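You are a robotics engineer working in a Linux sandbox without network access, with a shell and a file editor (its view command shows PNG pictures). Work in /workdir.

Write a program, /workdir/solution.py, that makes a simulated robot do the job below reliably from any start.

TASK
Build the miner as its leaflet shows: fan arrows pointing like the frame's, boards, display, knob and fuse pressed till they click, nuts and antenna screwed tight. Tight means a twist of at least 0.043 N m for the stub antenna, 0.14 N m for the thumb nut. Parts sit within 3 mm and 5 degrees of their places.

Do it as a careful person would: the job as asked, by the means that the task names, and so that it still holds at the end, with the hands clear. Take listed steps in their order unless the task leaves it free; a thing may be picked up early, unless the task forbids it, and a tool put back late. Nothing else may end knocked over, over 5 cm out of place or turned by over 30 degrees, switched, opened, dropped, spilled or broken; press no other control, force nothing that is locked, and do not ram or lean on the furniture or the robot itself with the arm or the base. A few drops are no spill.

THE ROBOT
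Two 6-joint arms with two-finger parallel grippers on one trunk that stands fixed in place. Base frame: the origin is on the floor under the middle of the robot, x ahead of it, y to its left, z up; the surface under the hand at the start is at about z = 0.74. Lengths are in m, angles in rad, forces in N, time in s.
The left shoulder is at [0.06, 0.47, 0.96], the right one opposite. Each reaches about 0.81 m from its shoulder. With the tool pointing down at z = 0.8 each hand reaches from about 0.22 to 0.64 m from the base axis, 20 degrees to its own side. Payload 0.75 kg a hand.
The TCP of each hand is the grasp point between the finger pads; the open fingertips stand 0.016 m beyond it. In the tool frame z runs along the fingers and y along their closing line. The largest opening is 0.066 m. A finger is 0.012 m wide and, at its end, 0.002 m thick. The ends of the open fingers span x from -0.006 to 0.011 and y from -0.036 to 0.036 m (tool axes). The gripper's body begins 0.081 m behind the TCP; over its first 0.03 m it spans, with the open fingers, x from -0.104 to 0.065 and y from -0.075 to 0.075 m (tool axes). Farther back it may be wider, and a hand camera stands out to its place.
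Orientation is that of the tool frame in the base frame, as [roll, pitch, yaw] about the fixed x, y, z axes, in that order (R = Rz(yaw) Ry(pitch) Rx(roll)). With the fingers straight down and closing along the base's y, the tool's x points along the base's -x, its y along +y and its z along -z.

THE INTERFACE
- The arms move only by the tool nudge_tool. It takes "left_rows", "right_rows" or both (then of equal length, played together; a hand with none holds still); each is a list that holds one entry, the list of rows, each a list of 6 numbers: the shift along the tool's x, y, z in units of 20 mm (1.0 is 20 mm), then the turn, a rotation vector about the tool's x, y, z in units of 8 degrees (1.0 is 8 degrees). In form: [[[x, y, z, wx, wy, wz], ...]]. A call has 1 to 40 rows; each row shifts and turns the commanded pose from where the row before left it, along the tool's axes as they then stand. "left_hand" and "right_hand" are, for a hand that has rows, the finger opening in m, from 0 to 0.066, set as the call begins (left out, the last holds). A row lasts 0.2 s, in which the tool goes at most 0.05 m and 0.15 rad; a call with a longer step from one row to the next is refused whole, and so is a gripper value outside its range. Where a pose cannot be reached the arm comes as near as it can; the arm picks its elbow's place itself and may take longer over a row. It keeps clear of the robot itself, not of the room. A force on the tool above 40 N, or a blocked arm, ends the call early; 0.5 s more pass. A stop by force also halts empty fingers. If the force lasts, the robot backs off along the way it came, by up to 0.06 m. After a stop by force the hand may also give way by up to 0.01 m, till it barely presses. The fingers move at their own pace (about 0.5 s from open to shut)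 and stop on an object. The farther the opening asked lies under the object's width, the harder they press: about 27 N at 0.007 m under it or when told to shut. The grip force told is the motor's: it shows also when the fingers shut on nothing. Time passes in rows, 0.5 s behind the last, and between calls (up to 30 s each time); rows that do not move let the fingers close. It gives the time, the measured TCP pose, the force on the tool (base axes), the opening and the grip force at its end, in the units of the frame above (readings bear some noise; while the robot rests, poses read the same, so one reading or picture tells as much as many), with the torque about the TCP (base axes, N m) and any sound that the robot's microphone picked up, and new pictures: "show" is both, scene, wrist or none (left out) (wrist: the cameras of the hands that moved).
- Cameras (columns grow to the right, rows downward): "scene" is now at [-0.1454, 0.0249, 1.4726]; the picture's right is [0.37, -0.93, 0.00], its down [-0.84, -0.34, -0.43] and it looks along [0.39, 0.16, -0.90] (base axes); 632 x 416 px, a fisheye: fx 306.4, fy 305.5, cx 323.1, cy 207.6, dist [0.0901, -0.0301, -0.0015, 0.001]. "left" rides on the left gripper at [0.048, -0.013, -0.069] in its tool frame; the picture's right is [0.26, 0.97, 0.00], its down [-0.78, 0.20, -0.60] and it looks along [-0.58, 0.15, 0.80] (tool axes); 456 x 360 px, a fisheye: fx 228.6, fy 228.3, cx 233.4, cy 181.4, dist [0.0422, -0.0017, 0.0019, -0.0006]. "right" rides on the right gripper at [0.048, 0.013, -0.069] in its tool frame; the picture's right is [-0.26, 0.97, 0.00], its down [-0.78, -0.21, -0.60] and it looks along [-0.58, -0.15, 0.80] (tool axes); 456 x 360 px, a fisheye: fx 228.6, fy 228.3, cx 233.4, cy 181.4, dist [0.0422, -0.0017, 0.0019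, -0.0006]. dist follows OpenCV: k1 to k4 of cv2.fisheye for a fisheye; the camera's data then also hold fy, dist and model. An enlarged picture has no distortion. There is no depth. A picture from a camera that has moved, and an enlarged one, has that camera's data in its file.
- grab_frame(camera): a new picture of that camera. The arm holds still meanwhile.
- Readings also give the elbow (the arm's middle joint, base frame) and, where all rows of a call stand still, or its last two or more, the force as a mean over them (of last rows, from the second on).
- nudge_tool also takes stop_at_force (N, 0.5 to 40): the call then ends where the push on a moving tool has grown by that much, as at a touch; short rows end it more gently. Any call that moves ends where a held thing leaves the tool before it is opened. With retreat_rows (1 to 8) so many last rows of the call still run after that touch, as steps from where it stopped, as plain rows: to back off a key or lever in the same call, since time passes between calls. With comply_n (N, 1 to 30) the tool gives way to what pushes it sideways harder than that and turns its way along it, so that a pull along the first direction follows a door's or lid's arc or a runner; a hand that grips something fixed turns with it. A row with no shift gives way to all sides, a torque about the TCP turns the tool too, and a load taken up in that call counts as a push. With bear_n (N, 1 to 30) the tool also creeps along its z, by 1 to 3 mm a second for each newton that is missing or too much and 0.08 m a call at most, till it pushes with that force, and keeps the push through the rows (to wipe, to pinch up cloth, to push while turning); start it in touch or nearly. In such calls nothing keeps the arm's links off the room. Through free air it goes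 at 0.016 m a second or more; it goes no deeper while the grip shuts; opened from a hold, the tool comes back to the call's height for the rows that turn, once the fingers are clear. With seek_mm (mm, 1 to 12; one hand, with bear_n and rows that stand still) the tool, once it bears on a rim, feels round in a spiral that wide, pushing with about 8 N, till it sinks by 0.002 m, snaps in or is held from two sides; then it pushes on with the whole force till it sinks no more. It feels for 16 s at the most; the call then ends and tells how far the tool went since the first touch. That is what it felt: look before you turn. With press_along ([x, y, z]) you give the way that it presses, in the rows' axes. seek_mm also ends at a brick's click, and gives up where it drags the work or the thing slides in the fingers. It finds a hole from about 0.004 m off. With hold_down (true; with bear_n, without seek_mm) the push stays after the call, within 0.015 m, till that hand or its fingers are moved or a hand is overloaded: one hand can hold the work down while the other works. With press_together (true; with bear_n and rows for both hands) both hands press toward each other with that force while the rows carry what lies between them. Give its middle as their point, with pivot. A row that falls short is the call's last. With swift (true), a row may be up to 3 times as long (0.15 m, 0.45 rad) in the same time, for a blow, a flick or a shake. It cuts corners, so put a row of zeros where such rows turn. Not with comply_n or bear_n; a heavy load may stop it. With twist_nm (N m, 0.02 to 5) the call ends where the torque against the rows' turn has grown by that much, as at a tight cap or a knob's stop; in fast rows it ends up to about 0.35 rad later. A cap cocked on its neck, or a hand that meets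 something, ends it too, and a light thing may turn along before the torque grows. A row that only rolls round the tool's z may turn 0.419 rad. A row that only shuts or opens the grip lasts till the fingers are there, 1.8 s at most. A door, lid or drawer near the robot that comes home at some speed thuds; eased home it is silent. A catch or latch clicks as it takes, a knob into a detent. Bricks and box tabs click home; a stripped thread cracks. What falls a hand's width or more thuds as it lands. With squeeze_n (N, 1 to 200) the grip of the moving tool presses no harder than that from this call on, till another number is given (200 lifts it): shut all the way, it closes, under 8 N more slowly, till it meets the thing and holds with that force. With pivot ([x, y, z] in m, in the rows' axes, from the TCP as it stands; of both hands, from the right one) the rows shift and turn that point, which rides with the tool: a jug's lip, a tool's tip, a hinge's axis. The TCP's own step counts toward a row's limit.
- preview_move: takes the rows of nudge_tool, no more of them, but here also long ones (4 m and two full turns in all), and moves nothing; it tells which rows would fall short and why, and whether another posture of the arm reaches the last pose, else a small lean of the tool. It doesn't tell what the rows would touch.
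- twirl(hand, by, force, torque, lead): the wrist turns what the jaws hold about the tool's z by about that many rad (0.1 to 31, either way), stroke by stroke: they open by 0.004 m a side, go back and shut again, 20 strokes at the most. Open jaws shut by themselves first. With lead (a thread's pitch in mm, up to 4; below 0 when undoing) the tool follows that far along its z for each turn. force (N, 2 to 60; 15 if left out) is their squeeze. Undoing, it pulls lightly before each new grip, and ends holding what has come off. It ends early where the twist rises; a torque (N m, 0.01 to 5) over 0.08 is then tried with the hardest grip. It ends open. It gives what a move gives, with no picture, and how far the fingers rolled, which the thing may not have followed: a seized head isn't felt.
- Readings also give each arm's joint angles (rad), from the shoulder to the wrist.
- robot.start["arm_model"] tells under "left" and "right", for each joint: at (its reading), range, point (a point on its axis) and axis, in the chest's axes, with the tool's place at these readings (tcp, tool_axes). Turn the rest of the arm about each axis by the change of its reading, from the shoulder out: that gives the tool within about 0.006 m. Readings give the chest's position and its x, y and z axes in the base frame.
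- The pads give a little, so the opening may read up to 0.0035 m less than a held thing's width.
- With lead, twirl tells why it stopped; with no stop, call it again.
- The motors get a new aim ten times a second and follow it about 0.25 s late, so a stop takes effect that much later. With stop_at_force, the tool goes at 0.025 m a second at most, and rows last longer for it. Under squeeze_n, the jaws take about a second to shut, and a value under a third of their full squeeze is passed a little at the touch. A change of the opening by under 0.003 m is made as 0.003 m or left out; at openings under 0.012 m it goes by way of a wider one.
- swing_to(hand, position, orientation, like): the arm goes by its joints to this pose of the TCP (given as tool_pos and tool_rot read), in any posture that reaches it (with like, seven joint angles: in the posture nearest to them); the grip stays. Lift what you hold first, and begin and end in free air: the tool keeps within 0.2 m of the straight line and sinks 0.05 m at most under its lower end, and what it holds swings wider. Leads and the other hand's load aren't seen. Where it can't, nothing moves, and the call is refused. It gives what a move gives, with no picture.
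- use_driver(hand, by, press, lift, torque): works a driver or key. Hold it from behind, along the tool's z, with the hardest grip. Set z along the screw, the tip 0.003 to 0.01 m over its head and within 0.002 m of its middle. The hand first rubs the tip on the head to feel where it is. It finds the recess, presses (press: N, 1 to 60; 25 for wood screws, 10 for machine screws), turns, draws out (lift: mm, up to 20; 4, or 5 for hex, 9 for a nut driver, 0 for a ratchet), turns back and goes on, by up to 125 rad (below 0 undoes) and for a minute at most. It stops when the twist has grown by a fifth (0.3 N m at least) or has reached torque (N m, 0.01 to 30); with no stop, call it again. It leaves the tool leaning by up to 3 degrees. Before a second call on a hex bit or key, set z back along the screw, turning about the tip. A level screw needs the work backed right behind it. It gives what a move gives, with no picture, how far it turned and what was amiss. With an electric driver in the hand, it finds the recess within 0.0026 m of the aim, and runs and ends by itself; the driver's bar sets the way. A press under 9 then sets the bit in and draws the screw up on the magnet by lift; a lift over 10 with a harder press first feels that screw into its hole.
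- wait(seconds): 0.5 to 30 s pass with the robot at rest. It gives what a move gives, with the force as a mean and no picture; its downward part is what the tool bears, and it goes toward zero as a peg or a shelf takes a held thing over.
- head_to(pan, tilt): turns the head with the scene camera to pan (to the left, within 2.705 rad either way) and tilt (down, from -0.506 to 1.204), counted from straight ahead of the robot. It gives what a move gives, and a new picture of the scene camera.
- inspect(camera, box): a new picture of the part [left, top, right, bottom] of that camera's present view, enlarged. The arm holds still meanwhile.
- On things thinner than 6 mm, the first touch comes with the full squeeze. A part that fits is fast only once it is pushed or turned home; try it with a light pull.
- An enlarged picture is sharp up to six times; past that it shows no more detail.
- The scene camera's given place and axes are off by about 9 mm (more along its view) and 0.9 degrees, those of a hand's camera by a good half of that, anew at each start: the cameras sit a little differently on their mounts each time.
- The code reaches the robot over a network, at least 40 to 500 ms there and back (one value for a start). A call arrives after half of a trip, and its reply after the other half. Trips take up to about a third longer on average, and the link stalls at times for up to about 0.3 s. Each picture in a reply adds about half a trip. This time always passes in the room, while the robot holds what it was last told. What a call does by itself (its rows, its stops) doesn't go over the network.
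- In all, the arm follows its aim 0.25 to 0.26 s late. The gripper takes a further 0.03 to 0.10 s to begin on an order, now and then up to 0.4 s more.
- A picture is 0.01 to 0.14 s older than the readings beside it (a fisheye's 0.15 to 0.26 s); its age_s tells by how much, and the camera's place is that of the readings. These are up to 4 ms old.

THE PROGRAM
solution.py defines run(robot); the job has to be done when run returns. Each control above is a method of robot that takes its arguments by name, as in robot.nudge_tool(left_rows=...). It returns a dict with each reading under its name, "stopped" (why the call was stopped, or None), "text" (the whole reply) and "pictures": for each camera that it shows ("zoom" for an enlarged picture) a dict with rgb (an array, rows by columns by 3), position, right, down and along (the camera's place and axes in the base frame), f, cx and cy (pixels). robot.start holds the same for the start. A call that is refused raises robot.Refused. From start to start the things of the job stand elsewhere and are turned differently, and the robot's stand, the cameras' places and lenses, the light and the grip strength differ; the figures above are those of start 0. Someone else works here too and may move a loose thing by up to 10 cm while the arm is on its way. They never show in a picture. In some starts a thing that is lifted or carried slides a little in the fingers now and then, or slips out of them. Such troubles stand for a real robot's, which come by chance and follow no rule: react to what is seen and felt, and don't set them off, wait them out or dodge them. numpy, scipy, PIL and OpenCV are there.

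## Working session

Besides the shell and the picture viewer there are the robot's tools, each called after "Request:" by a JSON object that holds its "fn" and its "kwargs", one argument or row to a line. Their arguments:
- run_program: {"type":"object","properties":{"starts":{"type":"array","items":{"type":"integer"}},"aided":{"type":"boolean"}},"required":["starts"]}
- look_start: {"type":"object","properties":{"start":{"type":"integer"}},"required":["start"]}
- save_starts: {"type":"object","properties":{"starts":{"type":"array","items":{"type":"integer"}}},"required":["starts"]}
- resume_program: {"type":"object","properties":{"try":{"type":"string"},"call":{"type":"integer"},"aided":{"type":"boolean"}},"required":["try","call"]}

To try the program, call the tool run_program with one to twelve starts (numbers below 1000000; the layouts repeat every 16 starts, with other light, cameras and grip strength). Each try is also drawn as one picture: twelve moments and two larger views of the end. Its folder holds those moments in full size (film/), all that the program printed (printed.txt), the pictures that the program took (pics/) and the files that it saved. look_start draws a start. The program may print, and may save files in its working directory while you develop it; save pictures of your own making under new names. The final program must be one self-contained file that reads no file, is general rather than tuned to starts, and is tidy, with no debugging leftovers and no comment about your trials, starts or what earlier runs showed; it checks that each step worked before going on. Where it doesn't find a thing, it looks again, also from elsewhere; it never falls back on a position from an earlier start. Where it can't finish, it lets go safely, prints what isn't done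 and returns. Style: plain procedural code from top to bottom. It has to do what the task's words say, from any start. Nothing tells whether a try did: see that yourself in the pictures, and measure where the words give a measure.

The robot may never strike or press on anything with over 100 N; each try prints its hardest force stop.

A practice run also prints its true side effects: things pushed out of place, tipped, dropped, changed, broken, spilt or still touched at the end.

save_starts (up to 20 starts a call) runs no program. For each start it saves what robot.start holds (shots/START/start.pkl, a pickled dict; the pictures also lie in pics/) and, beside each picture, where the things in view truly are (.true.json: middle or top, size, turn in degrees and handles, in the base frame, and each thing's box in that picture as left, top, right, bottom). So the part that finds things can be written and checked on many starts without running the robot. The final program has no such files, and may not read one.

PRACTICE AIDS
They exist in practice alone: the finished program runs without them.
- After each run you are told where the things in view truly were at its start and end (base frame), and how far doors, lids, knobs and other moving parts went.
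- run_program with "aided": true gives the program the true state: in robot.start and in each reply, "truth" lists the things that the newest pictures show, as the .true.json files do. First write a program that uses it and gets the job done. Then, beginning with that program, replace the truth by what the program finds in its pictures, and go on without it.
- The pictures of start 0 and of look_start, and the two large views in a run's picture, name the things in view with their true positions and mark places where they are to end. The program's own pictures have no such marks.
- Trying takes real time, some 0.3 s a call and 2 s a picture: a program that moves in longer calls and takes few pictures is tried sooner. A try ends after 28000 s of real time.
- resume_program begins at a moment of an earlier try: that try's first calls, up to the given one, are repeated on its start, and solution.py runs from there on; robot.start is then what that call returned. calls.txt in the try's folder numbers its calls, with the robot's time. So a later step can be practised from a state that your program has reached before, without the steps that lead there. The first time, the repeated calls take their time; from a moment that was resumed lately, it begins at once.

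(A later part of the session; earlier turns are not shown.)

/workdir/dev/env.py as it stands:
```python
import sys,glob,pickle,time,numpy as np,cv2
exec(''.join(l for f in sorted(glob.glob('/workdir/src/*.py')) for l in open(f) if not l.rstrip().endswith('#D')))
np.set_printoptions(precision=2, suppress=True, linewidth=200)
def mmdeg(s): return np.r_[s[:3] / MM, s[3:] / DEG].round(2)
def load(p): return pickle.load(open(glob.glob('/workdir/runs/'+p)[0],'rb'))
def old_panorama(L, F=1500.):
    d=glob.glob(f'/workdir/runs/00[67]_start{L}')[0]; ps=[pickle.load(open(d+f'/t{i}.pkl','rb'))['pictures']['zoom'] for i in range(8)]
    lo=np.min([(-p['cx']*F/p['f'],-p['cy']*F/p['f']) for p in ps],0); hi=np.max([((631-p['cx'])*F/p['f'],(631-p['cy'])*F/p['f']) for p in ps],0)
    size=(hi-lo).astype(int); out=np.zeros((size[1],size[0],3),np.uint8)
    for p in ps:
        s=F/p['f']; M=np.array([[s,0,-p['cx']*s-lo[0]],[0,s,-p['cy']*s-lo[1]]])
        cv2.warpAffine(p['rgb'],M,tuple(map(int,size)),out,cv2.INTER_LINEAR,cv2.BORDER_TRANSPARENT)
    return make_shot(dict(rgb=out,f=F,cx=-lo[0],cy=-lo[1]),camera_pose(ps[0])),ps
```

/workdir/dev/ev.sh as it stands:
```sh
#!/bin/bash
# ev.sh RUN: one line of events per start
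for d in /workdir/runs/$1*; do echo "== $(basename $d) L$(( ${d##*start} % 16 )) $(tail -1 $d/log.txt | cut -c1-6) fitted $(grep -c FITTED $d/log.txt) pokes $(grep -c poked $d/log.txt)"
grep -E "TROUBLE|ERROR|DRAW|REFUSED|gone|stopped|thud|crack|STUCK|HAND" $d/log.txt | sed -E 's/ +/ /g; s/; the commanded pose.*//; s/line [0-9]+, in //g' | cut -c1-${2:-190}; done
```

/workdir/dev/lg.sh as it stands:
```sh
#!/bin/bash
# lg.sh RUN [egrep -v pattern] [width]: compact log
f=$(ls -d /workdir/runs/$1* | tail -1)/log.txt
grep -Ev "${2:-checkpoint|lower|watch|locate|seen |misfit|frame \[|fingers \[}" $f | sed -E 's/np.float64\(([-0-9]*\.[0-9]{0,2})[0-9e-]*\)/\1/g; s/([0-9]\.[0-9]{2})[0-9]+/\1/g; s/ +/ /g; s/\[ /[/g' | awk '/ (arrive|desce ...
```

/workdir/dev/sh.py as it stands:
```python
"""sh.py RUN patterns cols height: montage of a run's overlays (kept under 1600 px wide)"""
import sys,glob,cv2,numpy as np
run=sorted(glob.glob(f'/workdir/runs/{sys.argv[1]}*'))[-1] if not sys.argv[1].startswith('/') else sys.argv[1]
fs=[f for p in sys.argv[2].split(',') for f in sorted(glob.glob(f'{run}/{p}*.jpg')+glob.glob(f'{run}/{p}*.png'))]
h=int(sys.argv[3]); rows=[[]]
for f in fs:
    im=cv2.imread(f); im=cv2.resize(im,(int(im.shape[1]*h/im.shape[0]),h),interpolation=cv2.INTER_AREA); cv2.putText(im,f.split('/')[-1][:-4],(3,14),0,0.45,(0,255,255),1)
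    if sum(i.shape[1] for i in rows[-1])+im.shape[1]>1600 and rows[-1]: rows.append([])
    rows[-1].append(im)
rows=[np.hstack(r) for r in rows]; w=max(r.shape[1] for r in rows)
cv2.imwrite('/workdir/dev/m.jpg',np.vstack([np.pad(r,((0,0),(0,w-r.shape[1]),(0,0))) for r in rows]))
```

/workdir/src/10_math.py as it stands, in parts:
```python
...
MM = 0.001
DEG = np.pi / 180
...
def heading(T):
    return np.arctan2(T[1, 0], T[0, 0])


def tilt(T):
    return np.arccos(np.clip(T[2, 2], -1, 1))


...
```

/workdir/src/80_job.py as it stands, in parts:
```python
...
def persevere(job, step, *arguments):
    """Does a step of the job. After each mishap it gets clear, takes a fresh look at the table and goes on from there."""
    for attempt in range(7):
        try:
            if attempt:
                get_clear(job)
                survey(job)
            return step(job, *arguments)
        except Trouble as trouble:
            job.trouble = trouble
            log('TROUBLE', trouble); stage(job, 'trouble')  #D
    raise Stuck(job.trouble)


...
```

Request:
{"fn": "run_program", "kwargs": {
  "starts": [51,48,49,50]
}}

```text
start 51: the program ran to its end; ended at 265 s after 105 calls; force stops 0; side effects: none; picture: runs/065_start51/film.png
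truly, at the start (base frame, m): miner frame middle [0.426, 0.095, 0.786], turned 28.0 degrees; case fan middle [0.433, 0.546, 0.77], turned -71.0 degrees; case fan middle [0.563, 0.434, 0.77], turned -16.0 degrees; fan guard middle [0.434, 0.285, 0.78], turned -79.0 degrees; fan guard middle [0.462, 0.29, 0.78], turned -79.0 degrees; copper bus bar middle [0.422, -0.416, 0.744], turned 43.0 degrees; copper bus bar middle [0.567, -0.178, 0.744], turned -53.0 degrees; side panel middle [0.489, 0.295, 0.784], turned -79.0 degrees; side panel middle [0.517, 0.301, 0.784], turned -79.0 degrees; top deck middle [0.372, -0.371, 0.763], turned -168.0 degrees; hash board middle [0.202, 0.307, 0.78], turned -96.0 degrees; hash board middle [0.238, 0.303, 0.78], turned -96.0 degrees; hash board middle [0.274, 0.3, 0.78], turned -96.0 degrees; thumb nut middle [0.492, -0.023, 0.746], turned -169.0 degrees; control board middle [0.437, -0.131, 0.75], turned -67.0 degrees; display module middle [0.63, -0.198, 0.744], turned 19.0 degrees
truly, at the end (base frame, m): miner frame middle [0.43, 0.09, 0.786], turned 28.0 degrees; case fan middle [0.433, 0.546, 0.77], turned -71.0 degrees; case fan middle [0.563, 0.434, 0.77], turned -16.0 degrees; fan guard middle [0.434, 0.285, 0.78], turned -79.0 degrees; fan guard middle [0.462, 0.29, 0.78], turned -79.0 degrees; copper bus bar middle [0.422, -0.416, 0.744], turned 43.0 degrees; copper bus bar middle [0.567, -0.178, 0.744], turned -53.0 degrees; side panel middle [0.489, 0.295, 0.784], turned -79.0 degrees; side panel middle [0.517, 0.301, 0.784], turned -79.0 degrees; top deck middle [0.372, -0.371, 0.763], turned -168.0 degrees; hash board middle [0.223, 0.306, 0.78], turned -96.0 degrees; hash board middle [0.258, 0.303, 0.78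], turned -96.0 degrees; hash board middle [0.295, 0.299, 0.78], turned -96.0 degrees; thumb nut middle [0.492, -0.023, 0.746], turned -169.0 degrees; thumb nut middle [0.418, -0.336, 0.747], turned 69.0 degrees; control board middle [0.437, -0.131, 0.75], turned -67.0 degrees
_pickle.PicklingError: Can't pickle <class '<run_path>.Trouble'>: import of module '<run_path>' failed

start 48: the program ran to its end; ended at 1468 s after 795 calls; force stops 0; side effects: mn control is still touched; picture: runs/065_start48/film.png
truly, at the start (base frame, m): miner frame middle [0.415, 0.1, 0.786], turned -90.0 degrees; case fan middle [0.554, 0.406, 0.77], turned -65.0 degrees; case fan middle [0.279, 0.442, 0.77], turned -6.0 degrees; fan guard middle [0.402, 0.287, 0.78], turned -96.0 degrees; fan guard middle [0.43, 0.285, 0.78], turned -96.0 degrees; copper bus bar middle [0.508, -0.003, 0.744], turned 111.0 degrees; copper bus bar middle [0.516, 0.052, 0.744], turned -116.0 degrees; side panel middle [0.457, 0.282, 0.784], turned -96.0 degrees; side panel middle [0.485, 0.279, 0.784], turned -96.0 degrees; top deck middle [0.47, -0.131, 0.766], turned -95.0 degrees; hash board middle [0.213, 0.251, 0.78], turned -103.0 degrees; hash board middle [0.248, 0.243, 0.78], turned -103.0 degrees; hash board middle [0.283, 0.235, 0.78], turned -103.0 degrees; thumb nut middle [0.565, -0.134, 0.746], turned 134.0 degrees; control board middle [0.36, -0.132, 0.748], turned 22.0 degrees; display module middle [0.61, -0.321, 0.744], turned 60.0 degrees
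truly, at the end (base frame, m): miner frame middle [0.29, -0.022, 0.786], turned 169.0 degrees; case fan middle [0.225, -0.009, 0.784], turned 169.0 degrees; case fan middle [0.356, -0.034, 0.784], turned 170.0 degrees; fan guard middle [0.211, -0.007, 0.789], turned 79.0 degrees; fan guard middle [0.37, -0.036, 0.789], turned -100.0 degrees; copper bus bar middle [0.319, -0.027, 0.819], turned 170.0 degrees; copper bus bar middle [0.261, -0.016, 0.819], turned 169.0 degrees; side panel middle [0.297, 0.017, 0.785], turned 169.0 degrees; side panel middle [0.283, -0.061, 0.785], turned -11.0 degrees; top deck middle [0.29, -0.022, 0.838], turned 169.0 degrees; hash board middle [0.291, -0.018, 0.786], turned 170.0 degrees; hash board middle [0.295, 0.004, 0.786], turned 169.0 degrees; hash board middle [0.287, -0.04, 0.786], turned 169.0 degrees; thumb nut middle [0.214, -0.046, 0.833], turned -145.0 degrees; thumb nut middle [0.366, 0.003, 0.833], turned 56.0 degrees; control board middle [0.299, -0.01, 0.857], turned 174.0 degrees
_pickle.PicklingError: Can't pickle <class '<run_path>.Trouble'>: import of module '<run_path>' failed

start 49: the program ran to its end; ended at 1837 s after 893 calls; force stops 0; side effects: mn aerial is still touched; picture: runs/065_start49/film.png
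truly, at the start (base frame, m): miner frame middle [0.464, -0.045, 0.786], turned -47.0 degrees; case fan middle [0.278, 0.193, 0.77], turned 158.0 degrees; case fan middle [0.326, 0.386, 0.77], turned 111.0 degrees; fan guard middle [0.443, 0.18, 0.78], turned -101.0 degrees; fan guard middle [0.471, 0.175, 0.78], turned -101.0 degrees; copper bus bar middle [0.456, -0.37, 0.744], turned 20.0 degrees; copper bus bar middle [0.29, -0.539, 0.744], turned 178.0 degrees; side panel middle [0.498, 0.17, 0.784], turned -101.0 degrees; side panel middle [0.526, 0.165, 0.784], turned -101.0 degrees; top deck middle [0.274, -0.244, 0.76], turned -59.0 degrees; hash board middle [0.239, 0.076, 0.78], turned -117.0 degrees; hash board middle [0.271, 0.06, 0.78], turned -117.0 degrees; hash board middle [0.303, 0.044, 0.78], turned -117.0 degrees; thumb nut middle [0.527, -0.167, 0.746], turned 77.0 degrees; thumb nut middle [0.462, -0.469, 0.746], turned -149.0 degrees; control board middle [0.601, -0.346, 0.748], turned -150.0 degrees
truly, at the end (base frame, m): miner frame middle [0.358, -0.042, 0.786], turned 52.0 degrees; case fan middle [0.399, 0.01, 0.784], turned 52.0 degrees; case fan middle [0.317, -0.095, 0.784], turned 53.0 degrees; fan guard middle [0.408, 0.022, 0.789], turned -38.0 degrees; fan guard middle [0.309, -0.106, 0.789], turned -38.0 degrees; copper bus bar middle [0.376, -0.018, 0.819], turned -128.0 degrees; side panel middle [0.327, -0.018, 0.785], turned -128.0 degrees; side panel middle [0.389, -0.066, 0.785], turned -128.0 degrees; top deck middle [0.358, -0.042, 0.838], turned 52.0 degrees; hash board middle [0.344, -0.031, 0.786], turned 53.0 degrees; hash board middle [0.361, -0.044, 0.786], turned 52.0 degrees; hash board middle [0.379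, -0.058, 0.786], turned 52.0 degrees; thumb nut middle [0.345, -0.121, 0.833], turned 24.0 degrees; thumb nut middle [0.371, 0.037, 0.838], turned 155.0 degrees; control board middle [0.367, -0.056, 0.842], turned 52.0 degrees; display module middle [0.36, -0.065, 0.842], turned 53.0 degrees
_pickle.PicklingError: Can't pickle <class '<run_path>.Trouble'>: import of module '<run_path>' failed

start 50: the program ran to its end; ended at 530 s after 227 calls; force stops 0; side effects: none; picture: runs/065_start50/film.png
truly, at the start (base frame, m): miner frame middle [0.406, -0.043, 0.786], turned -93.0 degrees; case fan middle [0.476, 0.355, 0.77], turned -148.0 degrees; case fan middle [0.592, 0.243, 0.77], turned 85.0 degrees; fan guard middle [0.377, 0.18, 0.78], turned -77.0 degrees; fan guard middle [0.404, 0.187, 0.78], turned -77.0 degrees; copper bus bar middle [0.293, -0.101, 0.744], turned 2.0 degrees; copper bus bar middle [0.305, -0.517, 0.744], turned -58.0 degrees; side panel middle [0.432, 0.193, 0.784], turned -77.0 degrees; side panel middle [0.459, 0.199, 0.784], turned -77.0 degrees; top deck middle [0.536, -0.345, 0.761], turned 19.0 degrees; hash board middle [0.223, 0.143, 0.78], turned -77.0 degrees; hash board middle [0.258, 0.151, 0.78], turned -77.0 degrees; hash board middle [0.293, 0.159, 0.78], turned -77.0 degrees; thumb nut middle [0.387, -0.235, 0.746], turned 87.0 degrees; thumb nut middle [0.494, 0.003, 0.746], turned -164.0 degrees; control board middle [0.362, -0.254, 0.757], turned -178.0 degrees
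truly, at the end (base frame, m): miner frame middle [0.296, 0.017, 0.786], turned 14.0 degrees; case fan middle [0.36, 0.034, 0.784], turned 14.0 degrees; case fan middle [0.232, 0.001, 0.784], turned 14.0 degrees; fan guard middle [0.375, 0.037, 0.789], turned 104.0 degrees; fan guard middle [0.403, 0.188, 0.78], turned -78.0 degrees; copper bus bar middle [0.293, -0.101, 0.744], turned 2.0 degrees; copper bus bar middle [0.305, -0.517, 0.744], turned -58.0 degrees; side panel middle [0.43, 0.194, 0.784], turned -78.0 degrees; side panel middle [0.457, 0.2, 0.784], turned -78.0 degrees; top deck middle [0.536, -0.345, 0.761], turned 19.0 degrees; hash board middle [0.223, 0.143, 0.78], turned -77.0 degrees; hash board middle [0.258, 0.151, 0.78], turned -77.0 degrees; hash board middle [0.293, 0.159, 0.78], turned -77.0 degrees; thumb nut middle [0.387, -0.235, 0.746], turned 87.0 degrees; thumb nut middle [0.494, 0.003, 0.746], turned -164.0 degrees; control board middle [0.362, -0.254, 0.757], turned -178.0 degrees
_pickle.PicklingError: Can't pickle <class '<run_path>.Trouble'>: import of module '<run_path>' failed
```

```bash
cd /workdir; sed -i 's/job.trouble = trouble/job.trouble = str(trouble)/' src/80_job.py; dev/ev.sh 065 | grep -v ERROR; for s in 51 50; do dev/lg.sh 065_start$s 'checkpoint|watch|seen|lower|ERROR' 150 | tail -9; done
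```

```text
== 065_start48 L0 [ 906] fitted 14 pokes 14
[ 879] call 768 swing_to stopped (right hand): the held thing left the tool
[ 906] TROUBLE the deck is not where it was
== 065_start49 L1 [1038] fitted 17 pokes 17
[ 789] call 640 swing_to stopped (right hand): the held thing left the tool
[ 838] REFUSED it found no way there; nothing moved
[ 845] REFUSED it found no way there; nothing moved
[ 853] REFUSED it found no way there; nothing moved
[ 859] REFUSED it found no way there; nothing moved
[ 866] REFUSED it found no way there; nothing moved
[ 873] REFUSED it found no way there; nothing moved
[ 875] REFUSED it found no way there; nothing moved
[1038] TROUBLE the deck is not where it was
== 065_start50 L2 [ 305] fitted 3 pokes 3
[ 305] TROUBLE the fan guard does not sit right
== 065_start51 L3 [ 186] fitted 0 pokes 0
[ 162] DRAW board rack [26.13 0. 0. ] [80. 81.58 80.39 82.39 82.36]
[ 186] TROUBLE the fingers missed the frame
   a 0.6 0.9
[170] gripped hash board 0.8 of 1.7 32.4 [0.75 0.29 0.73 -0.18 0.15 -0.15]
[176] work place [0.32 0.04] 14.99 29.29 stay 54.74 []
[176] PLAN frame left grasp 0 cost 1.2 [0.42 0.09] [0.32 0.04]
[181] locate 0 [0.35 0.63 -0.23 0.1 0.11 -0.08] l:0.72/600/w1.0
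[181] locate 0 [-0.01 0.01 -0.01 0.02 -0.02 0.02] l:0.72/600/w1.0
   a 2.0 0.3 1.9 1.6 2.9
[184] gripped frame 0.0 of 7.6 25.4 [-0.47 2.59 -6.38 -0.62 0.11 0.26]
[186] TROUBLE the fingers missed the frame
[299] locate 1 [0.04 0.23 0.46 -0.08 0.04 0.02] r:0.64/322/w0.9 s:0.63/600/w1.0 l:0.70/600/w1.0
[299] grip change [0.08 0.21 0.4 -0.28 1.23 -0.11] on seat [-0.16 0.44 65.17 -0.25 1.15 -0.02]
[299] poked 0.47 -4.19
[304] locate 0 [3.09 -2.06 0.51 -0.18 -1.8 -0.73] r:0.81/135/w0.8 s:0.66/147/w0.9 l:0.57/247/w0.4
[304] locate 1 [0.49 -0.84 -0.22 -0.06 0.01 -0.59] r:0.64/501/w1.0 s:0.65/600/w1.0 l:0.66/600/w1.0
[305] locate 0 [1.11 1.54 0.17 0.98 -1.03 0.4 ] r:0.84/145/w0.9 s:0.71/148/w1.0 l:0.61/345/w0.9
[305] locate 1 [-0.04 0.03 0.15 -0.01 -0.04 -0.01] r:0.64/502/w1.0 s:0.65/600/w1.0 l:0.65/600/w1.0
[305] FITTED fan guard [0.2 -3.66 0.91 -3.07 -0.12 0.25] 0.84
[305] TROUBLE the fan guard does not sit right
```

```bash
cd /workdir; dev/lg.sh 065_start48 'checkpoint|watch|seen|lower|ERROR|locate' 150 | tail -24; dev/lg.sh 065_start49 'checkpoint|watch|seen|lower|ERROR|locate' 150 | sed -n '/PLAN thumb/,$p' | grep -vE "nut off|grip change|snap" | cut -c1-210 | tail -75
```

```text
   t 5.2:0.06
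[777] nut off home [-0.3 -5.97 3.82]
   a 0.5 10.6:0.04
[787] nut off home [-0.64 -7.96 3.16]
   a 0.3 16.0:0.11
[798] nut off home [-0.73 -9.79 2.49]
   a 0.5 21.4:0.04
[811] nut off home [-1.08 -5.69 1.69]
   a 0.7 26.8:0.05
[825] nut off home [-1.4 -5.95 1.03]
   a 0.5 32.0:0.07 32.2:0.07
[842] nut off home [-0.34 -5.58 0.27]
   a 0.6 32.6:0.01 33.1:0.02 33.5:0.06 34.0:0.04 34.4:0.1 34.9:0.06 35.3:0.07 35.8:0.08 36.2:0.1 36.7:0.03 37.1:0.08 37.5:0.05
[864] nut off home [0.67 -1.76 -0.35]
   t 38.0:0.11 38.4:0.08 38.9:0.22
[871] nut off home [0.65 -2.13 -0.46]
   a 0.2 39.3:0.16 39.8:0.21 40.2:0.2 40.7:0.15
[879] call 768 swing_to stopped (right hand): the held thing left the tool; the commanded pose is now the measured one 
   t 41.1:-0.02
[883] FITTED thumb nut [1.66 14.16 -0.81 -0.03 0.02 4.29] 0.14
[883] PLAN control board right grasp 4 cost 2.5 [0.36 -0.13] None
   a 1.7 0.4 2.6 1.4
[890] gripped control board 5.5 of 6.0 21.9 [0.31 -1.28 -0.47 0.36 0.5 -0.09]
[906] TROUBLE the deck is not where it was
   a 0.5 10.7:0.06
   t 16.1:0.04
   t 21.5:0.07
   t 26.9:0.05
   a 0.6 32.0:0.08 32.3:0.05
   t 32.8:0.03 33.2:0.03 33.7:0.07 34.1:0.05 34.6:0.04 35.0:0.08 35.5:0.08 35.9:0.06 36.4:0.1 36.8:0.04 37.3:0.1 37.7:0.02
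   t 38.2:0.04 38.6:0.07 39.1:0.15 39.5:0.18 40.0:0.2 40.4:0.13 40.9:0.16 41.3:0.13 41.8:0.03
   t 42.2:0.1 42.7:0.13 43.1:0.14
[789] call 640 swing_to stopped (right hand): the held thing left the tool; the commanded pose is now the measured one 
   t 43.6:-0.03
[795] FITTED thumb nut [15.43 -1.41 0.08 0.12 -0.09 8.4 ] 0.11
[796] PLAN thumb nut right grasp 0 cost 2.1 [0.46 -0.47] None
   a 1.8 0.9 1.2
[803] gripped thumb nut 18.7 of 19.8 26.4 [0.59 -0.98 0.83 0.12 0.05 -0.18]
   a 2.2 1.1 0.3
[828] poke [0. -0. 0.] (0.44, 4.54) [0. -1.1 7.2]
[832] poked 0.91 -1.82
[838] REFUSED it found no way there; nothing moved
[839] call 678 nudge_tool None right hand out of reach, approached as far as the arm can: row 4 (row 4: joint 6 at its end (1 is at the shoulder); sho
   t 5.4:-0.2
   a 0.6 0.4
[845] REFUSED it found no way there; nothing moved
[846] call 687 nudge_tool None right hand out of reach, approached as far as the arm can: row 4 (row 4: joint 6 at its end (1 is at the shoulder); sho
   t 10.8:-0.19
   a 0.4 1.5 1.0
[853] REFUSED it found no way there; nothing moved
[854] call 698 nudge_tool None right hand out of reach, approached as far as the arm can: row 4 (row 4: joint 6 at its end (1 is at the shoulder); sho
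   t 16.2:-0.18
   a 1.4 0.3
[859] REFUSED it found no way there; nothing moved
[860] call 707 nudge_tool None right hand out of reach, approached as far as the arm can: row 4 (row 4: joint 6 at its end (1 is at the shoulder); sho
   t 21.6:-0.21
   a 0.6
[866] REFUSED it found no way there; nothing moved
[868] call 714 nudge_tool None right hand out of reach, approached as far as the arm can: row 4 (row 4: joint 6 at its end (1 is at the shoulder); sho
   t 27.0:-0.21
   a 0.8 0.8 0.1 0.4
[873] REFUSED it found no way there; nothing moved
[875] call 727 nudge_tool None right hand out of reach, approached as far as the arm can: row 3 (row 3: joint 6 at its end (1 is at the shoulder); sho
   t 32.0:-0.21
[875] REFUSED it found no way there; nothing moved
   t 32.4:0.08
   a 0.2 32.9:0.05
[885] FITTED thumb nut [0.53 -0.62 4.83 0.08 0.03 0.02] 0.73
[886] PLAN control board right grasp 7 cost 0.1 [0.6 -0.35] None
   a 2.5 0.5 0.7
[895] gripped control board 5.6 of 6.0 26.0 [0.03 -0.6 -0.34 0.17 0.16 -0.32]
   a 1.5 0.2
[911] poke [0. -0. 0.] (0.63, 0.97) [-0.1 0.9 12.4]
[915] poked 0.36 -2.81
[918] press 10 [0.38 -0. -1.78 -0.09 0.08 0.06] [0.2 -0.3 12.8] True
[924] FITTED control board [-0.18 0.14 0.23 0.12 -0.17 -0.15] 0.76
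[925] PLAN display right grasp 0 cost 1.1 [0.68 -0.41] None
   a 5.6 5.4 2.3 1.9 1.3 1.3
[935] gripped display 34.9 of 36 25.8 [0.5 -1.17 -0.37 0.29 -0.17 -0.09]
   a 1.8 0.5
[953] poke [0. -0. 0.] (0.55, 2.74) [1.4 1.7 10.2]
[956] poked 0.34 -2.62
[959] press 10 [-0.44 -0.19 -2.87 -0.1 0.16 0.02] [1.8 2.8 11.7] True
[965] FITTED display [-0.46 0.23 0.38 -0.03 -0.14 0.8 ] 0.72
[966] PLAN knob right grasp 0 cost 0.1 [0.34 -0.55] None
   a 0.3 1.2
[970] gripped knob 14.8 of 15.8 26.0 [0.72 0.76 1.04 -0.43 0.09 0.48]
   a 2.7 0.8 0.7 0.3
[991] poke [0. -0. 0.] (1.03, 0.73) [2.1 4.4 6.9]
[995] poked 0.34 -8.61
[998] press 10 [0.04 0.01 -0.39 -0.05 -0.25 0.17] [0.1 1. 13.3] False
[999] press 16 [0.03 0.51 -1.4 -0.04 -0.25 0.17] [1.1 2.9 19.6] True
[1005] FITTED knob [0.65 0.39 -0.61 0.5 -0.34 -0.4 ] 0.73
[1006] PLAN antenna right grasp 0 cost 0.0 [0.56 -0.41] None
   a 1.6 0.3 1.0
[1013] gripped antenna 11.5 of 12.6 26.2 [0.41 -0.8 0.29 0.19 -0.23 0.4 ]
   a 1.9 1.0 0.6 1.0 0.6
[1034] poke [0. -0. 0.] (0.74, 3.70) [1.2 -1.8 6.7]
[1038] TROUBLE the deck is not where it was
```

```bash
cd /workdir; grep -h "hold down\|PLAN thumb\|PLAN anten\|work place" runs/065_start4[89]/log.txt | cut -c1-120; dev/lg.sh 065_start49 'checkpoint|watch|seen|lower|ERROR' 150 | tail -9; f=$(ls runs/065_start49 | grep -E '^o' | tail -2 | sed 's/.jpg//' | tr '\n' ','); python3 dev/sh.py 065_start49 ${f%,} 400
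```

```text
[ 159] work place [ 0.3  -0.02] 180.0 29.75724105340888 stay 55.576814142899224 []
[ 531] PLAN thumb nut right grasp 0 cost 0.0 [ 0.46 -0.38] None
[ 566]   hold down [-0.5  -0.5  -0.71] 10.52546605935345
[ 725] PLAN thumb nut right grasp 2 cost 6.3 [ 0.57 -0.14] [ 0.55 -0.27]
[ 739] PLAN thumb nut right grasp 0 cost 0.6 [ 0.55 -0.27] None
[ 184] work place [ 0.36 -0.04] 59.99999999999999 26.48708047084021 stay 247.0063035328581 []
[ 601] PLAN thumb nut right grasp 0 cost 0.0 [ 0.52 -0.17] None
[ 635]   hold down [-0.35 -0.61 -0.71] 10.82730354346173
[ 796] PLAN thumb nut right grasp 0 cost 2.1 [ 0.46 -0.47] None
[1006] PLAN antenna right grasp 0 cost 0.0 [ 0.56 -0.41] None
[1026] locate 1 [-0.74 -1.48 -0.88 -0.07 -0.02 0.07] l:0.42/75/w1.0 s:0.17/117/w1.0 r:0.21/14/w1.0
[1026] grip change [-0.47 -0.88 -0.68 -0.05 -0.33 0.03] on seat [-0.98 -1.43 19.6 -0.2 -0.49 0.19]
   a 1.9 1.0 0.6 1.0 0.6
[1034] poke [0. -0. 0.] (0.74, 3.70) [1.2 -1.8 6.7]
[1038] locate 0 [0.28 -0.06 0.57 -0.04 0.66 -0.04] l:0.75/119/w0.9 s:0.58/64/w1.0 r:0.66/186/w0.9
[1038] locate 1 [2.52 -1. -0.02 0.02 0.02 0.16] l:0.10/33/w1.0 s:0.30/60/w0.8 r:0.97/29/w1.0
[1038] locate 0 [0.1 0.02 -0.14 0.18 -0.72 0.02] l:0.77/114/w1.0 s:0.58/64/w1.0 r:0.65/185/w1.0
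[1038] locate 1 [-0.66 -0.43 -0.48 0.01 -0. 0.04] l:0.18/67/w1.0 s:0.16/60/w1.0 r:0.97/28/w1.0
[1038] TROUBLE the deck is not where it was
```

View /workdir/dev/m.jpg

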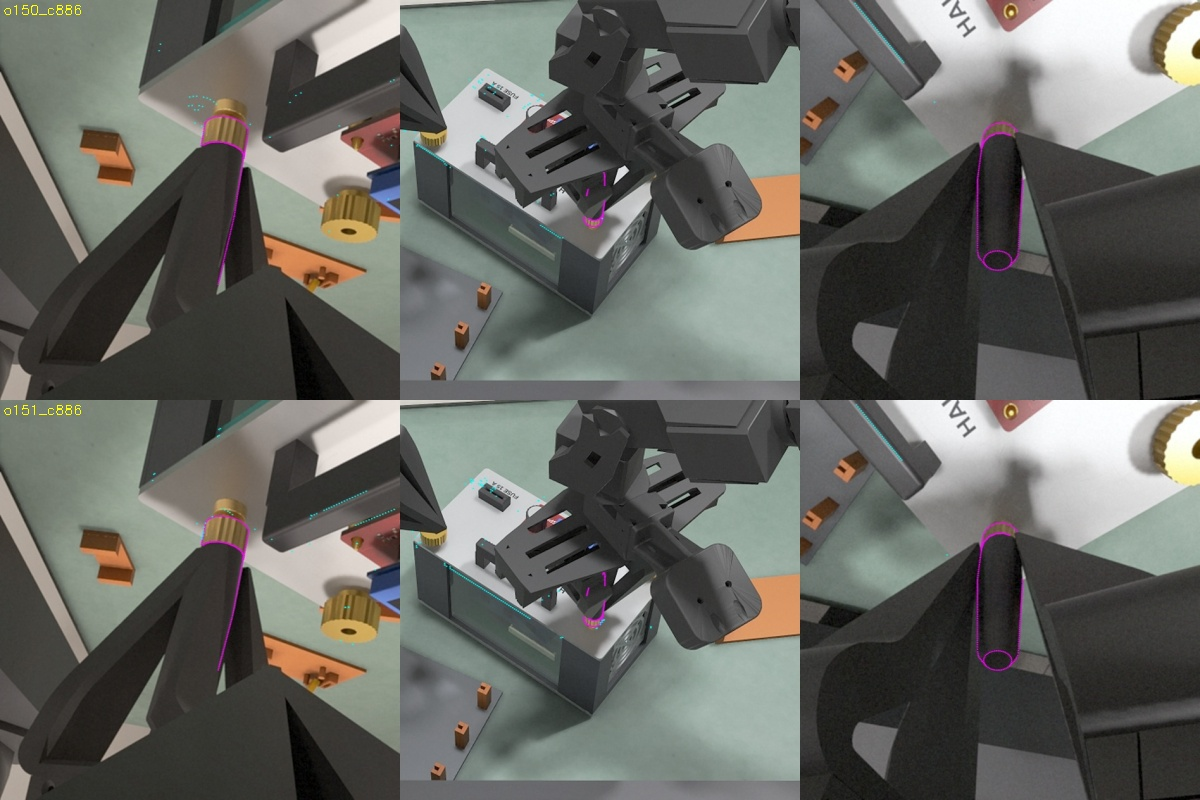

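```bash
cd /workdir; ls runs/065_start49 | grep cp_ | tail -3; dev/lg.sh 065_start49 'checkpoint|watch|seen|lower|ERROR' 150 | grep "locate 1" | tail -22 | cut -c1-120; python3 - <<'EOF'
exec(open('/workdir/dev/env.py').read())
job=Record(**pickle.load(open(sorted(glob.glob('/workdir/runs/065_start49/cp_*hover.pkl'))[-1],'rb')))
for t in job.things: print(t.name,t.state,(t.T[:3,3]/MM).round(1),round(heading(t.T)/DEG,1),round(tilt(t.T)/DEG,1))
EOF
```

```text
cp_0853_knob.pkl
cp_0869_hover.pkl
cp_0886_trouble.pkl
[616] locate 1 [0.01 -0. 0.03 0.01 -0. -0.01] l:0.44/559/w1.0 s:0.69/600/w0.9 r:0.64/600/w0.9
[622] locate 1 [0.07 -0.07 0.79 0.09 -0.06 0.02] l:0.39/397/w1.0 s:0.69/600/w1.0 r:0.63/510/w1.0
[794] locate 1 [-4.37 -3.09 -0.21 -0.01 -0.03 -7.58] s:0.67/600/w0.9 r:0.35/420/w0.1
[795] locate 1 [0.48 0.02 0.72 -0.03 0.01 -0.83] s:0.67/600/w1.0 r:0.46/390/w1.0
[823] locate 1 [0.96 0.26 0.41 -0.06 0.01 -0.25] l:0.52/600/w1.0 s:0.64/600/w1.0 r:0.69/294/w0.9
[831] locate 1 [-0.35 0.18 0.33 -0.06 0.07 0.31] l:0.56/576/w1.0 s:0.68/600/w1.0 r:0.71/284/w0.9
[885] locate 1 [0.64 -0.47 -0.48 -0.03 0.01 0.2 ] s:0.69/600/w1.0 r:0.87/263/w1.0
[885] locate 1 [0. -0.03 -0.02 0.02 0.01 -0. ] s:0.67/600/w1.0 r:0.87/263/w1.0
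[907] locate 1 [-1.21 -0.54 0.29 -0.16 0.05 -0.21] l:0.48/600/w1.0 s:0.59/600/w1.0 r:0.58/600/w0.9
[914] locate 1 [-0.1 0.07 0.14 -0.16 0.11 -0.08] l:0.43/600/w1.0 s:0.62/600/w1.0 r:0.60/598/w0.9
[924] locate 1 [0.39 0.14 0.58 -0.13 0.12 0.04] l:0.44/600/w1.0 s:0.60/600/w1.0 r:0.57/600/w0.9
[945] locate 1 [0.38 0.19 -0. -0.06 -0. -0.1 ] l:0.65/600/w1.0 s:0.70/600/w1.0 r:0.59/600/w1.0
[946] locate 1 [-0.02 -0. 0.03 0. 0.01 -0. ] l:0.65/600/w1.0 s:0.70/600/w1.0 r:0.60/600/w1.0
[956] locate 1 [0.16 0.25 -0.28 -0.03 0.07 -0.08] l:0.61/600/w0.9 s:0.62/386/w1.0 r:0.64/600/w1.0
[965] locate 1 [0.17 -0.06 -0.01 -0.06 0.03 -0.03] l:0.60/600/w1.0 s:0.71/481/w1.0 r:0.58/600/w1.0
[984] locate 1 [-0.37 0.1 0.25 -0.14 0.03 -0.09] l:0.54/600/w1.0 s:0.70/600/w1.0 r:0.68/600/w1.0
[995] locate 1 [-0.65 -0.13 0.11 0.05 -0.06 0.17] l:0.45/390/w1.0 s:0.63/591/w1.0 r:0.64/220/w0.9
[1005] locate 1 [0.3 0.32 0.61 0.34 -0.08 0.39] l:0.55/198/w0.9 s:0.54/510/w0.4 r:0.76/131/w0.7
[1026] locate 1 [1.5 1.51 0.75 0.13 0.04 -0.01] l:0.40/81/w0.9 s:0.45/125/w0.7 r:0.48/21/w0.8
[1026] locate 1 [-0.74 -1.48 -0.88 -0.07 -0.02 0.07] l:0.42/75/w1.0 s:0.17/117/w1.0 r:0.21/14/w1.0
[1038] locate 1 [2.52 -1. -0.02 0.02 0.02 0.16] l:0.10/33/w1.0 s:0.30/60/w0.8 r:0.97/29/w1.0
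[1038] locate 1 [-0.66 -0.43 -0.48 0.01 -0. 0.04] l:0.18/67/w1.0 s:0.16/60/w1.0 r:0.97/28/w1.0
frame fitted [354.8 -43.8 740. ] 52.3 0.0
board rack fixed [270.4  57.7 740. ] -117.7 0.0
hash board fitted [337.1 -30.1 750.5] 52.3 0.0
hash board fitted [354.8 -43.8 750.5] 52.3 0.0
hash board fitted [372.6 -57.5 750.5] 52.3 0.0
panel rack fixed [472.3 171.8 740. ] -101.1 0.0
fan guard fitted [405.7  21.9 754. ] -37.7 0.0
fan guard fitted [ 304.  -109.6  754. ] -37.7 0.0
side panel fitted [323.  -19.2 746.2] -127.7 0.0
side panel fitted [386.7 -68.4 746.2] -127.7 0.0
deck fitted [354.8 -43.8 824. ] 52.3 0.0
fan fitted [396.8  10.4 754. ] 52.3 0.0
fan fitted [312.9 -98.1 754. ] 52.3 0.0
control board fitted [363.9 -58.7 832.4] 52.3 0.0
holder loose [ 341.4 -426.3  740.1] 65.7 0.1
deck cradle loose [ 367.3 -242.5  740.2] 96.4 0.3
bus bar fitted [335.9 -68.3 814.8] 142.3 0.0
bus bar fitted [373.7 -19.4 814.8] -37.7 0.0
display fitted [357.6 -66.8 835.6] 52.3 0.0
fuse loose [ 363.6 -447.1  743.4] -101.6 20.1
antenna held [ 552.6 -410.5  740. ] 1.2 0.0
knob fitted [374.9 -41.1 840.4] -127.7 0.0
thumb nut fitted [ 341.3 -124.5  826. ] 12.6 0.0
thumb nut fitted [368.3  36.9 826. ] 32.5 0.0
```

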